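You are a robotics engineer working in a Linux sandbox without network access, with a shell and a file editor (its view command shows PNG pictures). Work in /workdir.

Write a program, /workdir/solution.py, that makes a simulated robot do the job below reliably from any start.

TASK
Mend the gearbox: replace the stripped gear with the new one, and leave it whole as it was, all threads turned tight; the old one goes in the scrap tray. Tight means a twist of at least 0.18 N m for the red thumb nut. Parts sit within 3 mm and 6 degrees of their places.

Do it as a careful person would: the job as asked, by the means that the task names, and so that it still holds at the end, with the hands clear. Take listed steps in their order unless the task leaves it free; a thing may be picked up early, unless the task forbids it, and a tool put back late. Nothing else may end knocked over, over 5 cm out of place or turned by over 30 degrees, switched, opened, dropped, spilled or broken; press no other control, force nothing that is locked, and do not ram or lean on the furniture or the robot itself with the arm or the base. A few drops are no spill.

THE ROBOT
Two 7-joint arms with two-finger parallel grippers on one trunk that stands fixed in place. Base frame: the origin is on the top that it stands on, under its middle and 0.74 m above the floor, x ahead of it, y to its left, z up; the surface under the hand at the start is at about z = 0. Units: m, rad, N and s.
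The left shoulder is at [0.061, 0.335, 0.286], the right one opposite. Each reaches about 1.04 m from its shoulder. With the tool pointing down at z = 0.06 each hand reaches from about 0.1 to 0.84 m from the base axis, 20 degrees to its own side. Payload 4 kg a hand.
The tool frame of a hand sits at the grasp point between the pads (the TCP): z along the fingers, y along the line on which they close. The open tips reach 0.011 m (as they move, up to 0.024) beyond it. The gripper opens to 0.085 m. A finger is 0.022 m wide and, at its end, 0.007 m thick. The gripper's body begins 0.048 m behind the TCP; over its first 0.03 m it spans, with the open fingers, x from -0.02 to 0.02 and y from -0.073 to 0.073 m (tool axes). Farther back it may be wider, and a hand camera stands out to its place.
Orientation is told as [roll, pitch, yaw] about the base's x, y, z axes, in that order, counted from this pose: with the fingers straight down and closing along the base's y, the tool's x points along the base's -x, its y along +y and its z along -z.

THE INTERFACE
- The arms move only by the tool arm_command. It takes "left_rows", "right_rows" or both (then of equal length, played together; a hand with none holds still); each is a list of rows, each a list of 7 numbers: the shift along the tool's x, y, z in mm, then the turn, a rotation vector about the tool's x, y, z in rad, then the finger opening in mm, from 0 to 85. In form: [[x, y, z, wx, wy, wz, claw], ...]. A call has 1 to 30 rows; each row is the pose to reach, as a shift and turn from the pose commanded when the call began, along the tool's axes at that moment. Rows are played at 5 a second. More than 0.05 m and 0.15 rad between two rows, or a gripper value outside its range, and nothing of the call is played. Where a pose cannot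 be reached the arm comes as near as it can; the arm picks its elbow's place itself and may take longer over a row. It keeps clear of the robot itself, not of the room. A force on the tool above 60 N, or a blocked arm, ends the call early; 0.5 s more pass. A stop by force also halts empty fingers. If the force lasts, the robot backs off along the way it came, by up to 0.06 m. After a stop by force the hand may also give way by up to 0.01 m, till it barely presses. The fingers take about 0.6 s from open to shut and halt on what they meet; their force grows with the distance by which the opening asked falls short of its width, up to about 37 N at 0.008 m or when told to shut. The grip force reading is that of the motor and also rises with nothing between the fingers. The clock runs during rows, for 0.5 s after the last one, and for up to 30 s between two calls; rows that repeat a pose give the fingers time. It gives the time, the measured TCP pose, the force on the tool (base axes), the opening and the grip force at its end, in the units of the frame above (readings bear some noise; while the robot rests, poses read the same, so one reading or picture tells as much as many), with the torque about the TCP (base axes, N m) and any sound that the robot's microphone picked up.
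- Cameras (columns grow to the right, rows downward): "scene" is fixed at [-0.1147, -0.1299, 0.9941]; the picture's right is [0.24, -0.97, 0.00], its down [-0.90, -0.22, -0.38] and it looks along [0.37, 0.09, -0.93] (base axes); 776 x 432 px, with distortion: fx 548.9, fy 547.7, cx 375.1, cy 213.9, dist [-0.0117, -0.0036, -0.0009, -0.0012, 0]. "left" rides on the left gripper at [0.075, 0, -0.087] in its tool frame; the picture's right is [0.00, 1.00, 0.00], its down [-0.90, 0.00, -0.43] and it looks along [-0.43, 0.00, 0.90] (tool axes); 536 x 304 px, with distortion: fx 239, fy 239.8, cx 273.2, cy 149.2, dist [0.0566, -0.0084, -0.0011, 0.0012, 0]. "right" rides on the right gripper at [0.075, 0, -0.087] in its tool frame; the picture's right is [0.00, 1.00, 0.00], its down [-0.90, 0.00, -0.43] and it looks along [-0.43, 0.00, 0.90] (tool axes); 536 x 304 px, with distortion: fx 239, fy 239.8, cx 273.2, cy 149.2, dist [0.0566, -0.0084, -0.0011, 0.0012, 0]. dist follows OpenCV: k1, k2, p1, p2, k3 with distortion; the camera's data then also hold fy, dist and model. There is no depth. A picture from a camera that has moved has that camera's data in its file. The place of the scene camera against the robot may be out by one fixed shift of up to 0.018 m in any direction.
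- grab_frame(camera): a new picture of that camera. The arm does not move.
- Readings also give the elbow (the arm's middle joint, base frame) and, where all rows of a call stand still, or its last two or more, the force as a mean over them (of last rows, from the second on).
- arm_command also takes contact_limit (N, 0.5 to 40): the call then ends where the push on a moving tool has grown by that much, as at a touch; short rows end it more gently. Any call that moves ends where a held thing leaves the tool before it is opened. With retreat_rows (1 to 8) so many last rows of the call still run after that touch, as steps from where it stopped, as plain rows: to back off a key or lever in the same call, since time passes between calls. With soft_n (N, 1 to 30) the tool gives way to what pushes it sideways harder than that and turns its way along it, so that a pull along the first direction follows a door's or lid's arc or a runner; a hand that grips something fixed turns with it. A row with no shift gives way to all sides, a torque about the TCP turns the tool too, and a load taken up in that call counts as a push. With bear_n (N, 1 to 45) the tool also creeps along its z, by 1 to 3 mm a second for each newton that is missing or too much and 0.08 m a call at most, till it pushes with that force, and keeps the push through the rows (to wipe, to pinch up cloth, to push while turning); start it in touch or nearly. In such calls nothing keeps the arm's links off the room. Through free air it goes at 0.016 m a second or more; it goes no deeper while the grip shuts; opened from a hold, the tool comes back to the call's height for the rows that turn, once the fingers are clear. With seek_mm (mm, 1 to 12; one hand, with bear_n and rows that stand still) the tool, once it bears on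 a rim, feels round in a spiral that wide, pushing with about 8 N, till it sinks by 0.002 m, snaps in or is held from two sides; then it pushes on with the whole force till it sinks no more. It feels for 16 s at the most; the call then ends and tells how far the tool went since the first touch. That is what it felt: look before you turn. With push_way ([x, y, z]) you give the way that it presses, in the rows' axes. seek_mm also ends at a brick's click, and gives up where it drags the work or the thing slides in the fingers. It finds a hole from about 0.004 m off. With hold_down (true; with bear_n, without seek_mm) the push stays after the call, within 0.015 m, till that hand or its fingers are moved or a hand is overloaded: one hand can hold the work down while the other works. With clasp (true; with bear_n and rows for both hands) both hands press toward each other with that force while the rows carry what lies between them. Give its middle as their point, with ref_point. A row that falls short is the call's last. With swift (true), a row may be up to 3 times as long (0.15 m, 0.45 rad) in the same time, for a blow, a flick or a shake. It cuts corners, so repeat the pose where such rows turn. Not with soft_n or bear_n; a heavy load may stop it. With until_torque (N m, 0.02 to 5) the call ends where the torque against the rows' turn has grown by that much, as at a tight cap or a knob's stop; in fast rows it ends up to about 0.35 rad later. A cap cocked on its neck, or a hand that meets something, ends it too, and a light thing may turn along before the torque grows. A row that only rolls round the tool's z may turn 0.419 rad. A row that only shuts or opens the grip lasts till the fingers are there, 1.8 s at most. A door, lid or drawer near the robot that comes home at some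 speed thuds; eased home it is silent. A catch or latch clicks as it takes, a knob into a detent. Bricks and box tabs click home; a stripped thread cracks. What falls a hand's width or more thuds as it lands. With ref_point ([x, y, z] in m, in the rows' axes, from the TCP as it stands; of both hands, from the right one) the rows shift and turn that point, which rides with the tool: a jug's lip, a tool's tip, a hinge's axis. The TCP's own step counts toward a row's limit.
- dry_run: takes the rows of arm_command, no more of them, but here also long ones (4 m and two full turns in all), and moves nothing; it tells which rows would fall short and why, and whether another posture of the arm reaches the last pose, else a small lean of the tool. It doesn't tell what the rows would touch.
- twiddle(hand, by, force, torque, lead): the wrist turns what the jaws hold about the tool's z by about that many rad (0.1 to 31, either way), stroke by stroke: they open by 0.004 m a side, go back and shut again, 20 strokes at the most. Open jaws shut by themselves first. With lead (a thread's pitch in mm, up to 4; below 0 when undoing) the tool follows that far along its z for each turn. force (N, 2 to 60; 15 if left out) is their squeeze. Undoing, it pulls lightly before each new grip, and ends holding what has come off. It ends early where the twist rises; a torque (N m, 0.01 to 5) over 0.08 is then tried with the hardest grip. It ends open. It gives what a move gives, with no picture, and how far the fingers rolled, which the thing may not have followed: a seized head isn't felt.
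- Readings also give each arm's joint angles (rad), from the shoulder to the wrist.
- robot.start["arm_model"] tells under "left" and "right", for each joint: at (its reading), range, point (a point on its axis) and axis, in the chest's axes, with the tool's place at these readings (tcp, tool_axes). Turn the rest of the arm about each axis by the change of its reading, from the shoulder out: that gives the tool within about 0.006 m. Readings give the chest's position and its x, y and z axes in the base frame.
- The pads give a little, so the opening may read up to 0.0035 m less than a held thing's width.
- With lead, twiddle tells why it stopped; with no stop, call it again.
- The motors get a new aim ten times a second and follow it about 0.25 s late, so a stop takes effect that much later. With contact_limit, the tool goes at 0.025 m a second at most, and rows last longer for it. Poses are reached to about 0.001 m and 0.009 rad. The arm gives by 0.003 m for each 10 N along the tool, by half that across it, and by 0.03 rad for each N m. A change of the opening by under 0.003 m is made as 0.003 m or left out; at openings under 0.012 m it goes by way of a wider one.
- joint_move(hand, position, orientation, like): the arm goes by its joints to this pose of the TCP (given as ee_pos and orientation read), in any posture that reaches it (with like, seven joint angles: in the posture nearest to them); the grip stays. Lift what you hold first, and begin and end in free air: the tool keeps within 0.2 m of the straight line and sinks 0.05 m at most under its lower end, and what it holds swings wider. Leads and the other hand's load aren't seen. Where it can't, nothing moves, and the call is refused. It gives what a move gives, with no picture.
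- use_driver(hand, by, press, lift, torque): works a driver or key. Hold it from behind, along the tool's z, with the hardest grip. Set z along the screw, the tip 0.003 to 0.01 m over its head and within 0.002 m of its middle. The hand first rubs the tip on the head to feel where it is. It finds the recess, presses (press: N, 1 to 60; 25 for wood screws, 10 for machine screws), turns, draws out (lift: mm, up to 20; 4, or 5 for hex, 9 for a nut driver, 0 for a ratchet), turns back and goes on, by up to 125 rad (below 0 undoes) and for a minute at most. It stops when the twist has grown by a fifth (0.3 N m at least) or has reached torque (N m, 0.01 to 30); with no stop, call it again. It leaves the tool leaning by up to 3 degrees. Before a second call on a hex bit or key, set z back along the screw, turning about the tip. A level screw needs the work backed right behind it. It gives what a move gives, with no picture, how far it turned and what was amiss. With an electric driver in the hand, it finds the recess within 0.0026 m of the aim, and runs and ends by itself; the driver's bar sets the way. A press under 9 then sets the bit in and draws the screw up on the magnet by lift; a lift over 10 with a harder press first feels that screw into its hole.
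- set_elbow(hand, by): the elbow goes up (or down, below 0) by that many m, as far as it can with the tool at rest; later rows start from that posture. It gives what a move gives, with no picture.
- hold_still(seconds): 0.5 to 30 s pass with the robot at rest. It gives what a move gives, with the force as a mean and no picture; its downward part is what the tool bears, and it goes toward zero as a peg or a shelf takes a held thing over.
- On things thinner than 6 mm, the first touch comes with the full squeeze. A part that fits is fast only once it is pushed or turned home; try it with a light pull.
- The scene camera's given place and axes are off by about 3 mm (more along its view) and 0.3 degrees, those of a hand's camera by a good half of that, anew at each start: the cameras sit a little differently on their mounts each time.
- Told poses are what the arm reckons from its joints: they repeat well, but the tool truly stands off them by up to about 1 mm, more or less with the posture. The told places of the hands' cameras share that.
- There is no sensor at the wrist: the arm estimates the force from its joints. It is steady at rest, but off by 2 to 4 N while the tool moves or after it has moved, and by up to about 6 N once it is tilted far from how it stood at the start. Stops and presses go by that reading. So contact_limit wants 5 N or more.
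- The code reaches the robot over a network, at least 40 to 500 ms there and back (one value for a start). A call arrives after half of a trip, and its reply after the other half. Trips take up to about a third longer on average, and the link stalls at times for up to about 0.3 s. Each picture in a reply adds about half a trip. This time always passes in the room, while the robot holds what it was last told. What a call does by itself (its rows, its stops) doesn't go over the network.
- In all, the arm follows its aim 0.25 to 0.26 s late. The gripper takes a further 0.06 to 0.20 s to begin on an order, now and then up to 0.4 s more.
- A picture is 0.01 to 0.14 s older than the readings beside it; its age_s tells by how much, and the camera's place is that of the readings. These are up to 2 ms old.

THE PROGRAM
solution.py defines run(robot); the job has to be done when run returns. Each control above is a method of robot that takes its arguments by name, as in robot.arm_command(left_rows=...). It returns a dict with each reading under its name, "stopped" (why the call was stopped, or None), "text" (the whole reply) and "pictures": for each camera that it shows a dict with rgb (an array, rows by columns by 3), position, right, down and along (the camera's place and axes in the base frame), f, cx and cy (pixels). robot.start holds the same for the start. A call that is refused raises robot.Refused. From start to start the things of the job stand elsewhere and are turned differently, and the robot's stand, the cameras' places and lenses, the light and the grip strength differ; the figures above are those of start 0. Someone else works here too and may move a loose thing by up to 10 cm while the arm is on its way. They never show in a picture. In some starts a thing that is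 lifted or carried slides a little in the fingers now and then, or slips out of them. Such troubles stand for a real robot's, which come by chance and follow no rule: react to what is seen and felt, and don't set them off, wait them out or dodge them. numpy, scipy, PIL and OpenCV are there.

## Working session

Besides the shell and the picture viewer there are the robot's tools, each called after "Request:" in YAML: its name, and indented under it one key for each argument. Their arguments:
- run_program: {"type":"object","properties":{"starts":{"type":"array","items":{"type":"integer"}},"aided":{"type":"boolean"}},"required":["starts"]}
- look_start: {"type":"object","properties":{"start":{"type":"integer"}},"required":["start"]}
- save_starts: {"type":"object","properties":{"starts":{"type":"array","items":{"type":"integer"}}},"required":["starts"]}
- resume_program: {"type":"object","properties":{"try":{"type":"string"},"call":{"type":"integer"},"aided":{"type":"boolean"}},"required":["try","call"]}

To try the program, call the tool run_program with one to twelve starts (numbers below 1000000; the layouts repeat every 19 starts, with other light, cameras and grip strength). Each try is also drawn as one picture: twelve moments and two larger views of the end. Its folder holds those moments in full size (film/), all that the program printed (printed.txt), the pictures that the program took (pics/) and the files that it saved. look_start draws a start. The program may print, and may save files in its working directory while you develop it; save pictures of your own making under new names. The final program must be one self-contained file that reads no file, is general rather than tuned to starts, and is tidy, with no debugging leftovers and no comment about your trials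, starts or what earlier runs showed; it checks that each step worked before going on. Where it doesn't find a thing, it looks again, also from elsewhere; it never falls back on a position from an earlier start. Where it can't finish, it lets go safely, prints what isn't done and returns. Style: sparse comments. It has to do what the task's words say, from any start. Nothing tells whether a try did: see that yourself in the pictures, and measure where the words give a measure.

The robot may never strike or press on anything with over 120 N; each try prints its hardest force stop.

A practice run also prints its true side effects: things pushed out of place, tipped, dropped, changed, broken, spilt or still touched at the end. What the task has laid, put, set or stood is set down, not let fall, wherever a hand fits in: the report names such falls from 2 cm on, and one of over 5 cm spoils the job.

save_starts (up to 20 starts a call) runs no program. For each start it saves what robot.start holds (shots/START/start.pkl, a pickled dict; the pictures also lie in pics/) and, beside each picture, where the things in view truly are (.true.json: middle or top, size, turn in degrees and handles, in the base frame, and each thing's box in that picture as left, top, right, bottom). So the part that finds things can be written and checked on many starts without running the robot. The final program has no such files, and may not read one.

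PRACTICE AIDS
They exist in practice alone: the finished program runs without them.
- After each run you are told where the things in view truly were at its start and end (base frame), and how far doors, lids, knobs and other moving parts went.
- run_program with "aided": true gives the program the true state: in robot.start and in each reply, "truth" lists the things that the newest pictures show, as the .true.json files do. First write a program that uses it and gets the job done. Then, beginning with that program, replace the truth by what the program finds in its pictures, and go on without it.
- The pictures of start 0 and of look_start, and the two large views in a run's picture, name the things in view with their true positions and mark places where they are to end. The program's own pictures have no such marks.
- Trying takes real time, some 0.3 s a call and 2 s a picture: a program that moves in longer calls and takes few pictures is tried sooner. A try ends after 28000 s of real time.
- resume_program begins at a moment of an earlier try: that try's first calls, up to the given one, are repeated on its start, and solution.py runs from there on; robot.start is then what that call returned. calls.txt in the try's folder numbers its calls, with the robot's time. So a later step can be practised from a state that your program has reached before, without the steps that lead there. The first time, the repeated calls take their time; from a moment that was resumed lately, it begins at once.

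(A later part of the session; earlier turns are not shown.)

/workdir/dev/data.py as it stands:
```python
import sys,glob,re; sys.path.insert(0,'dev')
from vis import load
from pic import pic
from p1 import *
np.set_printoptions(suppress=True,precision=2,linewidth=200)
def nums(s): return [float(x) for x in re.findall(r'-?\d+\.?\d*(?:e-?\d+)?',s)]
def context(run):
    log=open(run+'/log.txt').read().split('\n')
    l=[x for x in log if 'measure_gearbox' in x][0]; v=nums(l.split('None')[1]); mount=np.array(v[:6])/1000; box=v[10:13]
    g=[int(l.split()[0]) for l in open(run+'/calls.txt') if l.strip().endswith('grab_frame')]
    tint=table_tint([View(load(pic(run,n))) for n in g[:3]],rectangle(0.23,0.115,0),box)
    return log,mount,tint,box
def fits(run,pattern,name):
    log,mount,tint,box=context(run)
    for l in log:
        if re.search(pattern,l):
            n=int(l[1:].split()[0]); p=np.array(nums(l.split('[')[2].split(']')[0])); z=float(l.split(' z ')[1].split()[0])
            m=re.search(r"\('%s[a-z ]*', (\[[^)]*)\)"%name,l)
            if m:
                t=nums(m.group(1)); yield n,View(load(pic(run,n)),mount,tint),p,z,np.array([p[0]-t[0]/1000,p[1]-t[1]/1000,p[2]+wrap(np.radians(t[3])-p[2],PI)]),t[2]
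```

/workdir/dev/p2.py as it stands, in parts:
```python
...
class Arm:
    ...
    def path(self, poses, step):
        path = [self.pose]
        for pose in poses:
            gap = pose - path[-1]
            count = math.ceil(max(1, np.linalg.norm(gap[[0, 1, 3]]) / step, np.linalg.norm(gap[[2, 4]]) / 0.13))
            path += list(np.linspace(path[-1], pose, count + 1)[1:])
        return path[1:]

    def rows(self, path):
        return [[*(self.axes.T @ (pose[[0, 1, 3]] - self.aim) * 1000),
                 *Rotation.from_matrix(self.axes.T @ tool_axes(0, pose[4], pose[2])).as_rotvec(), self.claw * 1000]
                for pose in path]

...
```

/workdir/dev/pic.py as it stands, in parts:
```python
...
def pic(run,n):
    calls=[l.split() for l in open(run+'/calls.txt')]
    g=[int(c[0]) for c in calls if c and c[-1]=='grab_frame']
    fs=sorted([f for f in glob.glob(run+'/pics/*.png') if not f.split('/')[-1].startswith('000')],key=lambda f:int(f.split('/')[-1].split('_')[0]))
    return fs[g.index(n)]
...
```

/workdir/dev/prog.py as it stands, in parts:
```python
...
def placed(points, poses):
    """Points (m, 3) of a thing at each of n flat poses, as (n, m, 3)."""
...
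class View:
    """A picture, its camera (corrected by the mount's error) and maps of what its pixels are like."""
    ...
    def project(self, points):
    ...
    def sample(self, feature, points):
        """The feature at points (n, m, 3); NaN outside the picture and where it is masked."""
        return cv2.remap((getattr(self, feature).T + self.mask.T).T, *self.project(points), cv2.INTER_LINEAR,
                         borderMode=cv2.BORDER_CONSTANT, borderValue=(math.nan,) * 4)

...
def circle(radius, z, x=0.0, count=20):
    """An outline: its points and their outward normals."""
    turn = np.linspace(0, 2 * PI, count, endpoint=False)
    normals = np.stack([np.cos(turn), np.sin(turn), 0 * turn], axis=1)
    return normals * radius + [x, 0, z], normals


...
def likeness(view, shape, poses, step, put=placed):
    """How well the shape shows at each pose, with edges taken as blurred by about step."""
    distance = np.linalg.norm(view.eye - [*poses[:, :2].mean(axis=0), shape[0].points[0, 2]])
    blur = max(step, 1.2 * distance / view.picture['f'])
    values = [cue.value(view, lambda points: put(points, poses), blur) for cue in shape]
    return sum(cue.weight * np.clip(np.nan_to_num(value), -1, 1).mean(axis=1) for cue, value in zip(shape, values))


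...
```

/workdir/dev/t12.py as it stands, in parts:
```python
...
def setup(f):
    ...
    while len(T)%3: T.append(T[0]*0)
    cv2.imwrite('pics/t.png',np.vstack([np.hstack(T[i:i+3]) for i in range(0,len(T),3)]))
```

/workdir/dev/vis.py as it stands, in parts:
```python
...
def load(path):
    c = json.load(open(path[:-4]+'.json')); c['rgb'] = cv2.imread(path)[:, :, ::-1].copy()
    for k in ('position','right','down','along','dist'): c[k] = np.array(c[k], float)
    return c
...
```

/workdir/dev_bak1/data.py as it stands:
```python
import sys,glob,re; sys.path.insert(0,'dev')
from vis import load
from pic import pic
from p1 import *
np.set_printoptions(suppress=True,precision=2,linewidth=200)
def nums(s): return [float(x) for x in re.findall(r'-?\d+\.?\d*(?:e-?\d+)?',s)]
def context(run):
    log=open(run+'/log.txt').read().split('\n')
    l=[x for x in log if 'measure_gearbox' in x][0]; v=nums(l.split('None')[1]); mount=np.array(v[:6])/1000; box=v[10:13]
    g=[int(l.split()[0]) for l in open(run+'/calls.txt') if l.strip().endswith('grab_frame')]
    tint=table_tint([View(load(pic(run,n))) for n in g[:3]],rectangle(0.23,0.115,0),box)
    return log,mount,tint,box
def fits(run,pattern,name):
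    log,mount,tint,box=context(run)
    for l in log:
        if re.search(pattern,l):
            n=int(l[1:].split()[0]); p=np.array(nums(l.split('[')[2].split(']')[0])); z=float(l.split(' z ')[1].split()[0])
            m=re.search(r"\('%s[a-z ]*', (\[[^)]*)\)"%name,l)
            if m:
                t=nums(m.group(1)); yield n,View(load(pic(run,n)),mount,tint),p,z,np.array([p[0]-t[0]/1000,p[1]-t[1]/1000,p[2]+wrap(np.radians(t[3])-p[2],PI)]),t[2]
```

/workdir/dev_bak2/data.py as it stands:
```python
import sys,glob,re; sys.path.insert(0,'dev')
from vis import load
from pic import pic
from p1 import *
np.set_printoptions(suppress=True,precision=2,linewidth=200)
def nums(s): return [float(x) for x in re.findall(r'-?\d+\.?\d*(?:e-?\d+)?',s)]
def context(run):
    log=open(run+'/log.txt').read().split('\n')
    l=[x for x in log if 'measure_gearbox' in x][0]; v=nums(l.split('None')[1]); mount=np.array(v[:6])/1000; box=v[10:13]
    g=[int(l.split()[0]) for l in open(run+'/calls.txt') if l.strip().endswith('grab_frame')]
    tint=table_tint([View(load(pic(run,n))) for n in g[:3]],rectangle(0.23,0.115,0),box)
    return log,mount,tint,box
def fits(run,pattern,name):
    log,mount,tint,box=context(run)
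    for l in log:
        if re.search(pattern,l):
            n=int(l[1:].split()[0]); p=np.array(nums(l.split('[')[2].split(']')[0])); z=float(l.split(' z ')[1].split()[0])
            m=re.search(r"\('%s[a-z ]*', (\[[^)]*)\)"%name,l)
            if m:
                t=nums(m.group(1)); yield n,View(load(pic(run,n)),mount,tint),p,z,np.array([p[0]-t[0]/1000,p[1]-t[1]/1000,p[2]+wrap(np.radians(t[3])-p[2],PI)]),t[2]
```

Request:
run_program:
  starts: [0,1,3,5]
  aided: true

```text
start 0: the program ran to its end; ended at 691 s after 391 calls; force stops 0; side effects: none; picture: runs/032_start0/film.png
truly, at the start (base frame, m): steel pinion middle [0.19, -0.007, 0.024], turned -77.0 degrees; drive gear middle [0.19, -0.072, 0.024], turned -84.0 degrees; new gear middle [0.112, 0.124, 0.01], turned -161.0 degrees; gearbox cover middle [0.19, -0.045, 0.028], turned -90.0 degrees; red thumb nut middle [0.19, 0.023, 0.05], turned -90.0 degrees; red thumb nut middle [0.19, -0.113, 0.05], turned -90.0 degrees; stripped gear middle [0.19, -0.034, 0.024], turned -90.0 degrees; scrap tray top [0.188, -0.22, 0.004], turned -98.0 degrees; leaflet middle [0.411, -0.157, 0.133], turned -105.0 degrees; leaflet middle [0.524, -0.655, 0.133], turned -90.0 degrees; red card box left lid wing middle [0.292, -0.558, 0.002], turned to 0.0 degrees (shut 90.0, open 0.0); red card box lid flap middle [0.362, -0.655, 0.002], turned to 0.0 degrees (shut 90.0, open 0.0); scrap tray middle [0.188, -0.22, 0.011], turned -98.0 degrees; red card box left back ear middle [0.212, -0.548, 0.002], turned to 0.0 degrees (shut 90.0, open 0.0); red card box lid middle [0.29, -0.655, 0.002], turned to -0.0 degrees (shut 90.0, open 0.0)
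truly, at the end (base frame, m): steel pinion middle [0.19, -0.007, 0.024], turned -77.0 degrees; drive gear middle [0.19, -0.072, 0.024], turned -83.0 degrees; new gear middle [-0.046, -0.041, 0.012], turned -39.0 degrees; gearbox cover middle [0.28, 0.05, 0.016], turned -75.0 degrees; red thumb nut middle [0.101, -0.085, 0.008], turned -112.0 degrees; red thumb nut middle [0.1, -0.13, 0.008], turned -106.0 degrees; stripped gear middle [0.188, -0.221, 0.014], turned -63.0 degrees; scrap tray top [0.188, -0.22, 0.004], turned -98.0 degrees; leaflet middle [0.411, -0.157, 0.133], turned -105.0 degrees; red card box back wall middle [0.213, -0.655, 0.002], turned to -0.0 degrees (shut 90.0, open 0.0); red card box right back ear middle [0.212, -0.762, 0.002], turned to 0.0 degrees (shut 90.0, open 0.0); red card box lid middle [0.29, -0.655, 0.002], turned to -0.0 degrees (shut 90.0, open 0.0); red card box right lid wing middle [0.292, -0.752, 0.002], turned to 0.0 degrees (shut 90.0, open 0.0); red card box middle [0.13, -0.655, 0.002], turned -90.0 degrees; red card box right side middle [0.13, -0.762, 0.002], turned to 0.0 degrees (shut 90.0, open 0.0); red card box lid flap middle [0.362, -0.655, 0.002], turned to 0.0 degrees (shut 90.0, open 0.0)
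truly, parts that move: red card box left lid wing turns from 90 (shut) to 0 (open) degrees: 0 at the start, 0 to 0 on the way, 0 at the end; red card box lid flap turns from 90 (shut) to 0 (open) degrees: 0 at the start, 0 to 0 on the way, 0 at the end; red card box left back ear turns from 90 (shut) to 0 (open) degrees: 0 at the start, 0 to 0 on the way, 0 at the end; red card box lid turns from 90 (shut) to 0 (open) degrees: -0 at the start, -0 to -0 on the way, -0 at the end; red card box back wall turns from 90 (shut) to 0 (open) degrees: -0 at the start, -0 to -0 on the way, -0 at the end; red card box right back ear turns from 90 (shut) to 0 (open) degrees: 0 at the start, 0 to 0 on the way, 0 at the end; red card box right lid wing turns from 90 (shut) to 0 (open) degrees: 0 at the start, 0 to 0 on the way, 0 at the end; red card box right side turns from 90 (shut) to 0 (open) degrees: 0 at the start, 0 to 0 on the way, 0 at the end
test drop; trying again
test drop; trying again
test drop; trying again
test drop; trying again
Stopped: there is no room to look at the new gear. Not done: fitting the new gear, putting the cover on, tightening the first nut, tightening the second nut.
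elbow y max 0.367 cpu 56

start 1: the program ran to its end; ended at 863 s after 496 calls; force stops 0; side effects: none; picture: runs/032_start1/film.png
truly, at the start (base frame, m): steel pinion middle [0.19, -0.057, 0.024], turned -77.0 degrees; drive gear middle [0.19, -0.122, 0.024], turned -84.0 degrees; new gear middle [0.088, -0.241, 0.01], turned 110.0 degrees; gearbox cover middle [0.19, -0.095, 0.028], turned -90.0 degrees; red thumb nut middle [0.19, -0.027, 0.05], turned -90.0 degrees; red thumb nut middle [0.19, -0.163, 0.05], turned -90.0 degrees; stripped gear middle [0.19, -0.084, 0.024], turned -90.0 degrees; scrap tray top [0.197, -0.302, 0.004], turned -82.0 degrees; leaflet middle [0.524, -0.705, 0.133], turned -90.0 degrees; leaflet middle [0.438, -0.198, 0.133], turned -83.0 degrees; red card box lid flap middle [0.362, -0.705, 0.002], turned to 0.0 degrees (shut 90.0, open 0.0); red card box left lid wing middle [0.292, -0.608, 0.002], turned to 0.0 degrees (shut 90.0, open 0.0); red card box lid middle [0.29, -0.705, 0.002], turned to -0.0 degrees (shut 90.0, open 0.0); red card box left back ear middle [0.212, -0.598, 0.002], turned to 0.0 degrees (shut 90.0, open 0.0); red card box right lid wing middle [0.292, -0.802, 0.002], turned to 0.0 degrees (shut 90.0, open 0.0); red card box back wall middle [0.213, -0.705, 0.002], turned to -0.0 degrees (shut 90.0, open 0.0)
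truly, at the end (base frame, m): steel pinion middle [0.19, -0.057, 0.024], turned -77.0 degrees; drive gear middle [0.19, -0.123, 0.024], turned -84.0 degrees; new gear middle [0.19, -0.085, 0.024], turned -137.0 degrees; gearbox cover middle [0.235, 0.064, 0.016], turned -45.0 degrees; red thumb nut middle [0.099, -0.1, 0.008], turned -107.0 degrees; red thumb nut middle [0.099, -0.146, 0.008], turned -103.0 degrees; stripped gear middle [0.195, -0.314, 0.014], turned -78.0 degrees; scrap tray top [0.197, -0.302, 0.004], turned -82.0 degrees; red card box back wall middle [0.213, -0.705, 0.002], turned to -0.0 degrees (shut 90.0, open 0.0); red card box lid middle [0.29, -0.705, 0.002], turned to -0.0 degrees (shut 90.0, open 0.0); red card box middle [0.131, -0.705, 0.002], turned -90.0 degrees; red card box left back ear middle [0.212, -0.598, 0.002], turned to 0.0 degrees (shut 90.0, open 0.0); red card box right back ear middle [0.212, -0.812, 0.002], turned to 0.0 degrees (shut 90.0, open 0.0); red card box left lid wing middle [0.292, -0.608, 0.002], turned to 0.0 degrees (shut 90.0, open 0.0); red card box right lid wing middle [0.292, -0.802, 0.002], turned to 0.0 degrees (shut 90.0, open 0.0); leaflet middle [0.438, -0.198, 0.133], turned -83.0 degrees
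truly, parts that move: red card box lid flap turns from 90 (shut) to 0 (open) degrees: 0 at the start, 0 to 0 on the way, 0 at the end; red card box left lid wing turns from 90 (shut) to 0 (open) degrees: 0 at the start, 0 to 0 on the way, 0 at the end; red card box lid turns from 90 (shut) to 0 (open) degrees: -0 at the start, -0 to -0 on the way, -0 at the end; red card box left back ear turns from 90 (shut) to 0 (open) degrees: 0 at the start, 0 to 0 on the way, 0 at the end; red card box right lid wing turns from 90 (shut) to 0 (open) degrees: 0 at the start, 0 to 0 on the way, 0 at the end; red card box back wall turns from 90 (shut) to 0 (open) degrees: -0 at the start, -0 to -0 on the way, -0 at the end; red card box right back ear turns from 90 (shut) to 0 (open) degrees: 0 at the start, 0 to 0 on the way, 0 at the end; red card box left side turns from 90 (shut) to 0 (open) degrees: 0 at the start, 0 to 0 on the way, 0 at the end
test drop; trying again
test drop; trying again
test drop; trying again
test drop; trying again
test drop; trying again
The gearbox is mended.
elbow y max 0.3472 cpu 68

start 3: the program ran to its end; ended at 457 s after 252 calls; force stops 0; side effects: none; picture: runs/032_start3/film.png
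truly, at the start (base frame, m): steel pinion middle [0.14, -0.007, 0.024], turned -77.0 degrees; drive gear middle [0.14, -0.072, 0.024], turned -84.0 degrees; new gear middle [0.226, -0.08, 0.01], turned -94.0 degrees; gearbox cover middle [0.14, -0.045, 0.028], turned -90.0 degrees; red thumb nut middle [0.14, 0.023, 0.05], turned -90.0 degrees; red thumb nut middle [0.14, -0.113, 0.05], turned -90.0 degrees; stripped gear middle [0.14, -0.034, 0.024], turned -90.0 degrees; scrap tray top [0.022, -0.186, 0.004], turned -124.0 degrees; leaflet middle [0.474, -0.655, 0.133], turned -90.0 degrees; leaflet middle [0.388, -0.049, 0.133], turned -83.0 degrees; red card box lid flap middle [0.312, -0.655, 0.002], turned to 0.0 degrees (shut 90.0, open 0.0); red card box left lid wing middle [0.242, -0.558, 0.002], turned to 0.0 degrees (shut 90.0, open 0.0); red card box lid middle [0.24, -0.655, 0.002], turned to -0.0 degrees (shut 90.0, open 0.0)
truly, at the end (base frame, m): steel pinion middle [0.14, -0.007, 0.024], turned -81.0 degrees; drive gear middle [0.14, -0.072, 0.024], turned -85.0 degrees; new gear middle [0.14, -0.035, 0.024], turned -85.0 degrees; gearbox cover middle [0.205, -0.205, 0.016], turned -105.0 degrees; red thumb nut middle [0.22, -0.01, 0.008], turned -51.0 degrees; red thumb nut middle [0.159, 0.08, 0.008], turned -96.0 degrees; stripped gear middle [0.02, -0.188, 0.014], turned -167.0 degrees; scrap tray top [0.022, -0.186, 0.004], turned -124.0 degrees; leaflet middle [0.388, -0.049, 0.133], turned -83.0 degrees; red card box lid middle [0.24, -0.655, 0.002], turned to -0.0 degrees (shut 90.0, open 0.0); red card box right lid wing middle [0.242, -0.752, 0.002], turned to 0.0 degrees (shut 90.0, open 0.0); leaflet middle [0.474, -0.655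, 0.133], turned -90.0 degrees; red card box back wall middle [0.163, -0.655, 0.002], turned to -0.0 degrees (shut 90.0, open 0.0); red card box right back ear middle [0.162, -0.762, 0.002], turned to 0.0 degrees (shut 90.0, open 0.0); red card box lid flap middle [0.312, -0.655, 0.002], turned to 0.0 degrees (shut 90.0, open 0.0); red card box left lid wing middle [0.242, -0.558, 0.002], turned to 0.0 degrees (shut 90.0, open 0.0)
truly, parts that move: red card box lid flap turns from 90 (shut) to 0 (open) degrees: 0 at the start, 0 to 0 on the way, 0 at the end; red card box left lid wing turns from 90 (shut) to 0 (open) degrees: 0 at the start, 0 to 0 on the way, 0 at the end; red card box lid turns from 90 (shut) to 0 (open) degrees: -0 at the start, -0 to -0 on the way, -0 at the end; red card box right back ear turns from 90 (shut) to 0 (open) degrees: 0 at the start, 0 to 0 on the way, 0 at the end; red card box right side turns from 90 (shut) to 0 (open) degrees: 0 at the start, 0 to 0 on the way, 0 at the end; red card box left side turns from 90 (shut) to 0 (open) degrees: 0 at the start, 0 to 0 on the way, 0 at the end; red card box left front ear turns from 90 (shut) to 0 (open) degrees: -0 at the start, -0 to -0 on the way, -0 at the end; red card box right lid wing turns from 90 (shut) to 0 (open) degrees: 0 at the start, 0 to 0 on the way, 0 at the end
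test drop; trying again
The gearbox is mended.
elbow y max 0.348 cpu 22

start 5: the program ran to its end; ended at 619 s after 306 calls; force stops 0; side effects: none; picture: runs/032_start5/film.png
truly, at the start (base frame, m): steel pinion middle [0.14, -0.007, 0.024], turned -77.0 degrees; drive gear middle [0.14, -0.072, 0.024], turned -84.0 degrees; new gear middle [0.221, 0.017, 0.01], turned 75.0 degrees; gearbox cover middle [0.14, -0.045, 0.028], turned -90.0 degrees; red thumb nut middle [0.14, 0.023, 0.05], turned -90.0 degrees; red thumb nut middle [0.14, -0.113, 0.05], turned -90.0 degrees; stripped gear middle [0.14, -0.034, 0.024], turned -90.0 degrees; scrap tray top [0.038, -0.167, 0.004], turned -80.0 degrees; leaflet middle [0.406, -0.157, 0.133], turned -86.0 degrees; gear pack middle [0.157, -0.44, 0.01], turned 7.0 degrees
truly, at the end (base frame, m): steel pinion middle [0.14, -0.007, 0.024], turned -84.0 degrees; drive gear middle [0.14, -0.073, 0.024], turned -88.0 degrees; new gear middle [0.14, -0.034, 0.024], turned 115.0 degrees; gearbox cover middle [0.235, -0.102, 0.016], turned -90.0 degrees; red thumb nut middle [0.145, -0.175, 0.008], turned -95.0 degrees; red thumb nut middle [0.16, 0.079, 0.008], turned -103.0 degrees; stripped gear middle [0.045, -0.169, 0.014], turned -118.0 degrees; scrap tray top [0.038, -0.167, 0.004], turned -80.0 degrees; leaflet middle [0.406, -0.157, 0.133], turned -86.0 degrees; red card box lid middle [0.24, -0.655, 0.002], turned to -0.0 degrees (shut 90.0, open 0.0); red card box right lid wing middle [0.242, -0.752, 0.002], turned to 0.0 degrees (shut 90.0, open 0.0); leaflet middle [0.474, -0.655, 0.133], turned -90.0 degrees; red card box back wall middle [0.163, -0.655, 0.002],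 turned to -0.0 degrees (shut 90.0, open 0.0); red card box right back ear middle [0.162, -0.762, 0.002], turned to 0.0 degrees (shut 90.0, open 0.0); red card box lid flap middle [0.312, -0.655, 0.002], turned to 0.0 degrees (shut 90.0, open 0.0); red card box left lid wing middle [0.242, -0.558, 0.002], turned to 0.0 degrees (shut 90.0, open 0.0)
truly, parts that move: red card box lid turns from 90 (shut) to 0 (open) degrees: -0 at the start, -0 to -0 on the way, -0 at the end; red card box lid flap turns from 90 (shut) to 0 (open) degrees: 0 at the start, 0 to 0 on the way, 0 at the end; red card box left lid wing turns from 90 (shut) to 0 (open) degrees: 0 at the start, 0 to 0 on the way, 0 at the end; red card box right lid wing turns from 90 (shut) to 0 (open) degrees: 0 at the start, 0 to 0 on the way, 0 at the end; red card box back wall turns from 90 (shut) to 0 (open) degrees: -0 at the start, -0 to -0 on the way, -0 at the end; red card box right back ear turns from 90 (shut) to 0 (open) degrees: 0 at the start, 0 to 0 on the way, 0 at the end
test drop; trying again
test drop; trying again
The gearbox is mended.
elbow y max 0.3482 cpu 29
```

```bash
cd /workdir; cat > dev/h.sh <<'E'
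#!/bin/bash
# recovery lines of runs
for r in "$@"; do echo "== $r"; grep -h "DROP\|HUNT\|HANDHOLD\|MISHAP\|TROUBLE\|Error\|REFUSED\|CHEAT\|leant" $r/log.txt | grep -v "test drop" | sed "s/np.float64//g; s/ cpu.*//; s/  */ /g; s/truth//; s/[][(),]//g; s/ az [-0-9]*//; s/\(\.[0-9][0-9][0-9]\)[0-9]/\1/g; s/ [0-9]* / /" | cut -c1-130 | head -${N:-45}; done
E
dev/h.sh runs/032_*
```

```text
== runs/032_start0
188 DROP stripped gear  0.189 -0.105 1.659 0.102 0. 
195 HUNT wide stripped gear  0.107 -0.092 0.024 lean 146 score 0.58  0.187 -0.092 0.03 -1.0 90 err -79.6 -0. -5.4
206 HUNT near stripped gear  0.107 -0.087 0.029 lean 24 score 0.42  0.187 -0.092 0.03 -1.0 90 err -79.4 4.3 -0.7
206 CHEAT  0.187 -0.092 0.03 
217 HUNT near stripped gear  0.187 -0.091 0.031 lean 90 score 0.52  0.187 -0.092 0.03 -1.0 90 err 0.8 0.1 1.9
218 HANDHOLD stripped gear  0.188 -0.097 1.597 0.050 0.  open 0.048 last -0.52 cost 1.10 failed 0
251 HUNT near stripped gear  0.108 -0.190 0.010 lean 1 score 0.83  0.109 -0.19 0.01 -35.0 0 err -0.1 -0.2 0.2
287 DROP new gear  0.156 0.065 1.893 0.080 -0.13 
294 HUNT wide new gear 0.153 0.084 0.011 lean 4 score 0.92  0.153 0.084 0.01 -143.0 0 err 0.2 0.2 1.2
304 HUNT near new gear 0.153 0.083 0.010 lean 3 score 1.06  0.153 0.084 0.01 -143.0 0 err  0.1 -0.3 0.9
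314 DROP new gear 0.155 0.076 1.906 0.079 0. 
321 HUNT wide new gear  0.208 -0.107 0.018 lean 78 score 0.86  0.156 0.077 0.01 -130.0 0 err  52.8 -184.7 8.4
331 HUNT near new gear  0.209 -0.105 0.023 lean 63 score 0.77  0.156 0.077 0.01 -130.0 0 err  53.2 -182.4 13.2
331 CHEAT 0.156 0.077 0.01 
343 HUNT near new gear 0.155 0.076 0.010 lean 3 score 1.05  0.156 0.077 0.01 -130.0 0 err -0.4 -0.7 0.9
353 DROP new gear 0.177 0.007 1.704 0.102 0. 
360 HUNT wide new gear  0.173 -0.049 0.029 lean 99 score 0.90  -0.046 -0.041 0.012 -39.0 127 err 219.8 -8.1 17.2
370 HUNT near new gear  0.172 -0.044 0.016 lean 108 score 0.67  -0.046 -0.041 0.012 -39.0 127 err 218.5 -3.3 4.5
370 CHEAT -0.046 -0.041 0.012
== runs/032_start1
235 DROP new gear  0.214 -0.089 1.716 0.085 0. 
242 HUNT wide new gear  0.210 -0.156 0.016 lean 93 score 0.91  0.233 -0.088 0.017 -38.0 28 err -22.6 -68.5 -0.5
252 HUNT near new gear  0.211 -0.154 0.019 lean 62 score 0.71  0.233 -0.088 0.017 -38.0 28 err -22. -66.7 2.5
252 CHEAT  0.233 -0.088 0.017
263 HUNT near new gear  0.232 -0.087 0.017 lean 30 score 1.00  0.233 -0.088 0.017 -38.0 28 err -0.1 0.3 0.9
265 HANDHOLD new gear  0.229 -0.087 3.096 0.031 0.  open 0.048 last 0.65 cost 0.19 failed 0
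298 HUNT near new gear  0.265 -0.175 0.010 lean 2 score 1.00  0.265 -0.176 0.01 -48.0 0 err 0.2 1. 0.6
308 DROP new gear  0.236 -0.140 1.808 0.085 0. 
315 HUNT wide new gear  0.234 -0.143 0.017 lean 29 score 0.90  0.235 -0.145 0.016 -29.0 26 err -0.4 1.4 1.8
324 HUNT near new gear  0.233 -0.144 0.018 lean 31 score 1.00  0.235 -0.145 0.016 -29.0 26 err -1.1 0.5 2.2
326 HANDHOLD new gear  0.238 -0.144 3.139 0.030 -0.39  open 0.048 last 0.0 cost 0.22 failed 0
351 HUNT near new gear  0.266 -0.160 0.010 lean 2 score 1.03  0.266 -0.161 0.01 -41.0 0 err 0.4 0.6 0.6
361 DROP new gear  0.252 -0.146 1.891 0.082 0. 
368 HUNT wide new gear  0.257 -0.142 0.010 lean 2 score 1.15  0.256 -0.145 0.01 -56.0 0 err 1.2 2.2 0.6
377 HUNT near new gear  0.256 -0.144 0.011  lean 3 score 1.05  0.256 -0.145 0.01 -56.0 0 err 0.3 0.7 1. 
387 DROP new gear  0.234 -0.123 2.264 0.085 0. 
394 HUNT wide new gear  0.210 -0.156 0.016 lean 91 score 0.92  0.271 -0.122 0.012 -163.0 129 err -60.5 -34.6 4.6
404 HUNT near new gear  0.211 -0.157 0.017 lean 96 score 0.73  0.271 -0.122 0.012 -163.0 129 err -59.2 -35.9 5.3
404 CHEAT  0.271 -0.122 0.012
416 HUNT near new gear  0.271 -0.121 0.012 lean 128 score 0.82  0.271 -0.122 0.012 -163.0 129 err 0.1 0.5 0.1
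417 HANDHOLD new gear  0.270 -0.120 2.100 0.033 0.3  open 0.048 last -0.52 cost 1.52 failed 0
431 DROP new gear  0.266 -0.147 1.802 0.079 0.065
438 HUNT wide new gear  0.246 -0.068 0.012 lean 153 score 1.04  0.249 -0.066 0.01 -78.0 0 err -2.4 -2.9 2.2
448 HUNT near new gear  0.248 -0.066 0.012 lean 4 score 1.08  0.249 -0.066 0.01 -78.0 0 err -0.8 -0.2 2.3
450 HANDHOLD new gear  0.247 -0.066 3.192 0.026 0.  open 0.048 last 0.0 cost 0.09 failed 0
472 HUNT near new gear  0.266 -0.101 0.011 lean 4 score 1.06  0.266 -0.102 0.01 -111.0 0 err 0.2 0.7 1.2
== runs/032_start3
213 DROP new gear  0.225 -0.079 1.952 0.064 0. 
220 HUNT wide new gear  0.226 -0.08 0.010 lean 2 score 1.14  0.227 -0.079 0.01 -92.0 0 err -0.5 -1. 0.5
230 HUNT near new gear  0.226 -0.079 0.010 lean 2 score 1.15  0.227 -0.079 0.01 -92.0 0 err -0.9 -0.4 0.5
== runs/032_start5
207 DROP new gear  0.187 -0.004 2.055 0.085 0. 
214 HUNT wide new gear  0.223 -0.003 0.011  lean 0 score 1.08  0.223 -0.004 0.01 85.0 0 err 0.9 0.4 1. 
225 HUNT near new gear  0.223 -0.004 0.010 lean 1 score 1.11  0.223 -0.004 0.01 85.0 0 err  0.5 -0.1 0.5
226 HANDHOLD new gear  0.223 -0.008 1.501 0.026 -0.2  open 0.048 last -0.2 cost 0.09 failed 0
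257 HUNT near new gear 0.219 0.065 0.010 lean 2 score 1.09  0.22 0.065 0.01 119.0 0 err -0.1 0.4 0.5
266 DROP new gear 0.220 0.065 2.106 0.057 0. 
273 HUNT wide new gear 0.221 0.066 0.011 lean 4 score 1.02  0.221 0.066 0.01 117.0 0 err 0.7 0.3 1.3
283 HUNT near new gear 0.221 0.065 0.010 lean 2 score 1.11  0.221 0.066 0.01 117.0 0 err  0.1 -0.6 0.5
```

```bash
cd /workdir; cat > dev/t13.py <<'E'
"""Feature maps at the saved hunt poses."""
import sys; sys.path.insert(0,'dev')
from t12 import *
feats=sys.argv[1].split(','); rows=[]
for f in sorted(sum([glob.glob('runs/'+g+'.pkl') for g in sys.argv[2:]],[])):
    d,j,part,views=setup(f); p=d['pose']; T=[]
    vs=[v for v in views if np.isfinite(v.sample('light',p[None,None,:3]))][:3]
    print(f[5:-4],'%.2f'%d['score'],[[round(float(likeness(v,[c],p[None],0.0005,posed)[0]),2) for c in part.form] for v in vs])
    for v in (vs*3)[:3]:
        u,w=v.project(p[:3]); r=0.035*v.picture['f']/max((p[:3]-v.eye)@v.axes[2],0.05); h=65
        M=np.array([[r/h,0,u-r],[0,r/h,w-r]],np.float32)
        for im in [v.picture['rgb'][...,::-1].copy()]+[np.dstack([np.clip(getattr(v,k)*255,0,255).astype(np.uint8)]*3) for k in feats]:
            T.append(cv2.warpAffine(im,M,(2*h,2*h),flags=cv2.INTER_CUBIC|cv2.WARP_INVERSE_MAP))
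    T=np.hstack(T); cv2.putText(T,f[9:-4],(2,12),0,0.4,(0,255,255)); rows.append(T)
if len(feats)==1:
    rows+=[rows[0]*0]*(len(rows)%2); rows=[np.hstack(rows[i:i+2]) for i in range(0,len(rows),2)]
cv2.imwrite('pics/t.png',np.vstack(rows))
E
python3 dev/t13.py pale '032_start0/hunt0[5-9]' '032_start0/hunt1[01]' '032_start1/hunt0[1-35-6]' '032_start1/hunt1[0-4]' '032_start3/hunt02'
```

```text
032_start0/hunt05 0.92 [[0.56, 0.29, 0.33], [0.52, 0.28, 0.15], [0.49, 0.27, 0.08]]
032_start0/hunt06 1.06 [[0.35, 0.28, 0.46], [0.45, 0.29, 0.44], [0.38, 0.28, 0.5]]
032_start0/hunt07 0.86 [[0.51, 0.3, 0.0], [0.78, 0.3, 0.01]]
032_start0/hunt08 0.77 [[0.81, 0.25, 0.05], [0.16, 0.29, -0.0]]
032_start0/hunt09 1.05 [[0.35, 0.29, 0.45], [0.4, 0.28, 0.45], [0.41, 0.28, 0.5]]
032_start0/hunt10 0.90 [[0.63, 0.3, -0.0], [0.72, 0.3, -0.01]]
032_start0/hunt11 0.67 [[0.34, 0.3, 0.0], [0.43, 0.3, 0.0], [0.5, 0.3, -0.0]]
032_start1/hunt01 0.91 [[0.59, 0.3, 0.01], [0.81, 0.3, 0.0]]
032_start1/hunt02 0.71 [[0.73, 0.26, 0.06], [0.25, 0.27, 0.0], [0.31, 0.3, 0.0]]
032_start1/hunt03 1.00 [[0.48, 0.22, 0.36], [0.38, 0.22, 0.49], [0.36, 0.22, 0.5]]
032_start1/hunt05 0.90 [[0.46, 0.28, 0.42], [0.37, 0.25, 0.22]]
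032_start1/hunt06 1.00 [[0.42, 0.23, 0.4], [0.43, 0.2, 0.49], [0.37, 0.22, 0.5]]
032_start1/hunt10 0.92 [[0.6, 0.3, 0.0], [0.81, 0.3, 0.01]]
032_start1/hunt11 0.73 [[0.46, 0.27, -0.07], [0.59, 0.28, 0.01], [0.51, 0.3, -0.01]]
032_start1/hunt12 0.82 [[0.49, 0.21, 0.25]]
032_start1/hunt13 1.04 [[0.66, 0.27, 0.35], [0.58, 0.25, 0.2]]
032_start1/hunt14 1.08 [[0.39, 0.27, 0.45], [0.51, 0.26, 0.5]]
032_start3/hunt02 1.15 [[0.5, 0.3, 0.47], [0.46, 0.28, 0.5], [0.43, 0.28, 0.5]]
```

View /workdir/pics/t.png

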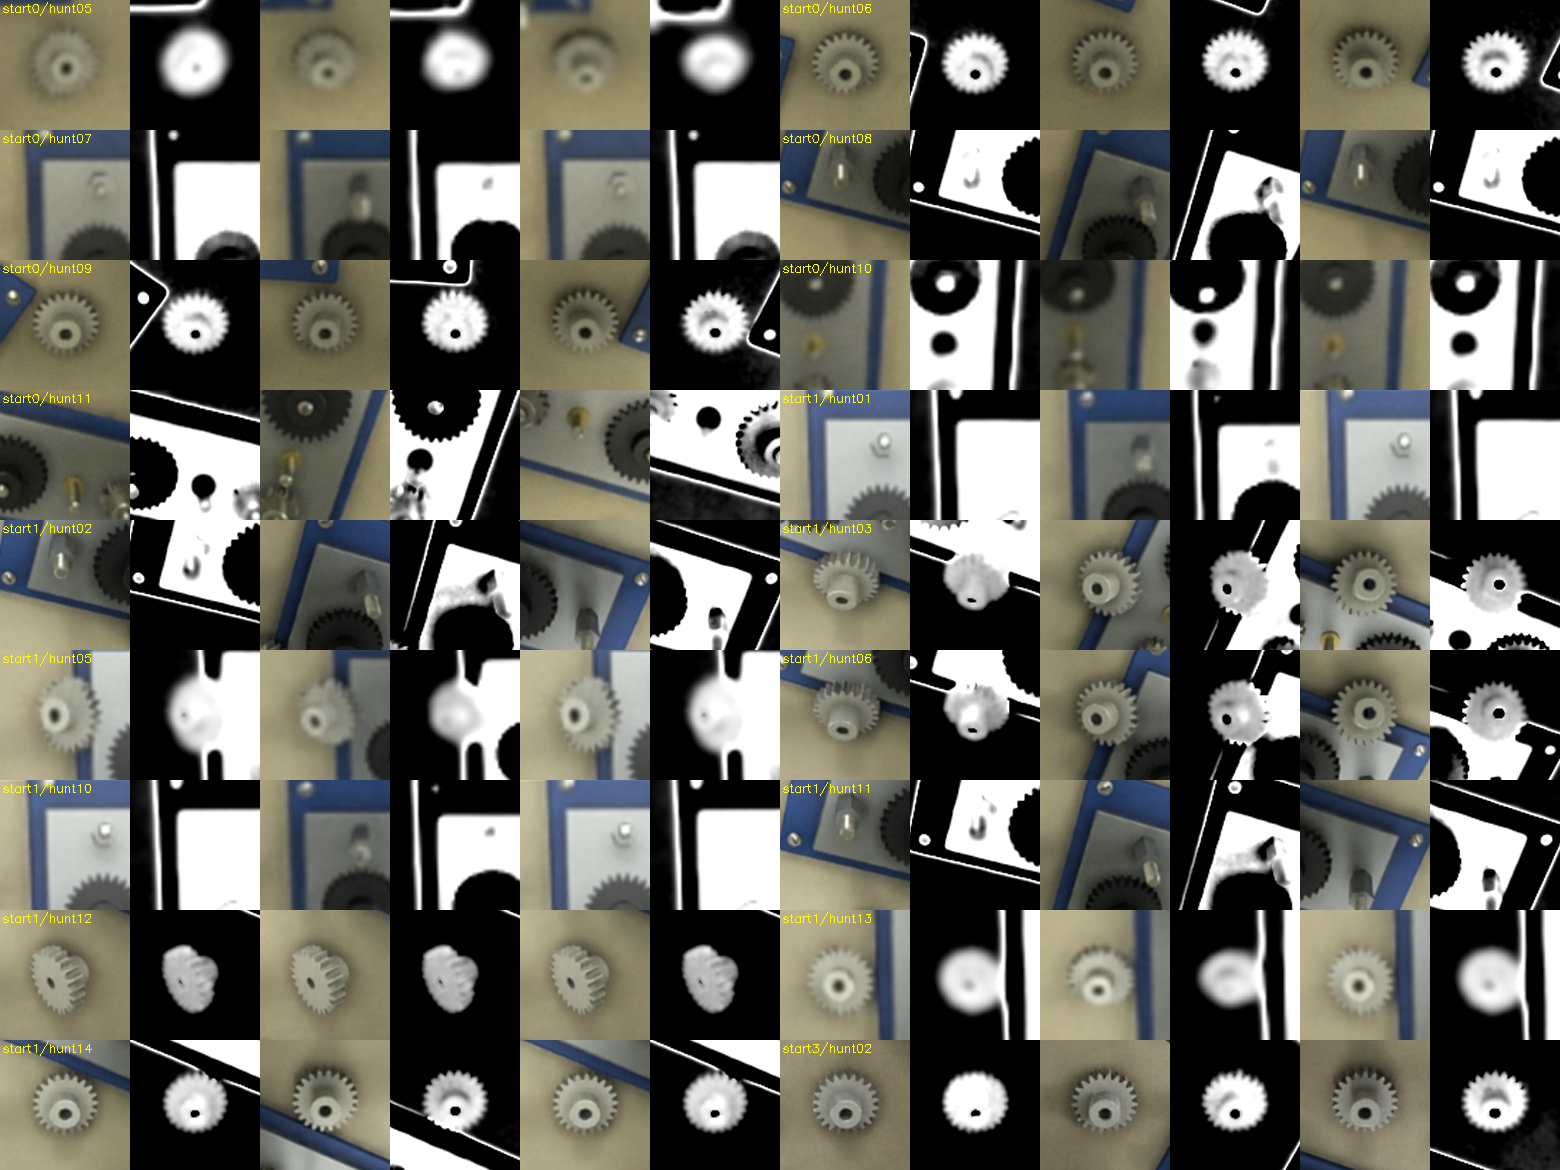

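```bash
cd /workdir; cat > dev/t14.py <<'E'
import sys; sys.path.insert(0,'dev')
from data import *
for run in sorted(glob.glob('runs/02[0156]_start*'))+sorted(glob.glob('runs/028*')):
    try: log,mount,tint,box=context(run)
    except Exception as e: continue
    out=run[5:]
    l=[x for x in log if 'fit pale' in x][0]; p=np.array(nums(l.split('[')[2].split(']')[0]))
    g=[int(l.split()[0]) for l in open(run+'/calls.txt') if l.strip().endswith('grab_frame')]
    far=np.concatenate([View(load(pic(run,n)),mount,tint).sample('cool',placed(circle(0.009,0.008)[0],p))[0] for n in g[:3]])
    out+=' far %.2f'%np.nanmedian(far)
    ls=[x for x in log if 'fit pale' in x][1:]
    if ls:
        l=ls[0]; n=int(l[1:].split()[0]); p=np.array(nums(l.split('[')[2].split(']')[0])); v=View(load(pic(run,n)),mount,tint)
        c=v.sample('cool',placed(circle(0.012,0.008)[0],p))[0]; out+=' near %s'%np.nanpercentile(c,[10,50,90])
    ls=[x for x in log if 'find_old_gear' in x]
    if ls:
        n=int(ls[0][1:].split()[0]); n=max(k for k in g if k<=n); v=View(load(pic(run,n)),mount,tint)
        pts=np.array([[x,y,0.012] for x in (0,0.02,0.04,0.06,-0.06) for y in (-0.024,0.024)])
        c=v.sample('cool',placed(pts,box))[0]; out+=' plate %s'%np.nanpercentile(c,[10,50,90])
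        c=v.sample('hue',placed(circle(0.0115,0.022)[0]+[0.0105,0,0],box))[0]; c2=v.sample('hue',placed(circle(0.0115,0.022)[0]-[0.0105,0,0],box))[0]
        c=c if np.nanmedian(c[:,0])>np.nanmedian(c2[:,0]) else c2
        out+=' old r %s b %s'%(np.nanpercentile(c[:,0],[10,50,90]),np.nanpercentile(c[:,1],[10,50,90]))
    print(out,'tint',tint)
E
python3 dev/t14.py 2>&1 | grep -v Warn | awk 'NR%2==0' | cut -c1-170; python3 dev/t13.py brown '032_start0/hunt0[1-4]'; python3 - <<'E'
import pickle,cv2,numpy as np
d=pickle.load(open('runs/032_start1/hunt12.pkl','rb'))
T=[]
for p,m in d['views']:
    im=p['rgb'][...,::-1].copy(); im[m]//=2; T.append(cv2.resize(im,(520,295)))
cv2.imwrite('pics/t.png',np.vstack([cv2.imread('pics/t.png'),np.hstack(T)]))
E
```

```text
020_start14 far 0.18 near [0.16 0.18 0.19] tint [ 0.11 -0.27]
020_start5 far 0.15 near [0.15 0.16 0.17] tint [ 0.08 -0.28]
020_start8 far 0.17 near [0.12 0.16 0.16] tint [ 0.05 -0.2 ]
021_start11 far 0.15 near [0.13 0.17 0.18] tint [ 0.1  -0.29]
021_start13 far 0.17 near [0.14 0.17 0.18] tint [ 0.09 -0.33]
021_start16 far 0.17 near [0.14 0.17 0.18] tint [ 0.07 -0.2 ]
021_start18 far 0.17 near [0.16 0.16 0.17] tint [ 0.06 -0.24]
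021_start4 far 0.14 near [0.13 0.14 0.16] tint [ 0.03 -0.21]
021_start9 far 0.16 near [0.13 0.16 0.17] tint [ 0.08 -0.28]
025_start12 far 0.16 near [0.13 0.15 0.16] plate [0.18 0.21 0.25] old r [0.14 0.15 0.23] b [-0.27 -0.16 -0.14] tint [ 0.06 -0.23]
025_start4 far 0.13 near [0.13 0.14 0.16] plate [0.18 0.21 0.24] old r [0.14 0.17 0.23] b [-0.26 -0.18 -0.13] tint [ 0.03 -0.21]
025_start7 far 0.14 near [0.12 0.13 0.13] plate [0.16 0.21 0.25] old r [0.13 0.15 0.22] b [-0.27 -0.16 -0.13] tint [ 0.07 -0.24]
032_start0/hunt01 0.58 [[0.42, 0.1, 0.14], [0.5, 0.08, 0.06]]
032_start0/hunt02 0.42 [[0.04, 0.05, 0.0], [0.3, 0.05, -0.05], [0.25, 0.05, 0.42]]
032_start0/hunt03 0.52 [[0.33, 0.21, -0.04], [0.51, 0.2, -0.01], [0.31, 0.17, -0.01]]
032_start0/hunt04 0.83 [[0.25, 0.15, 0.5], [0.32, 0.15, 0.5], [0.22, 0.1, 0.5]]
```

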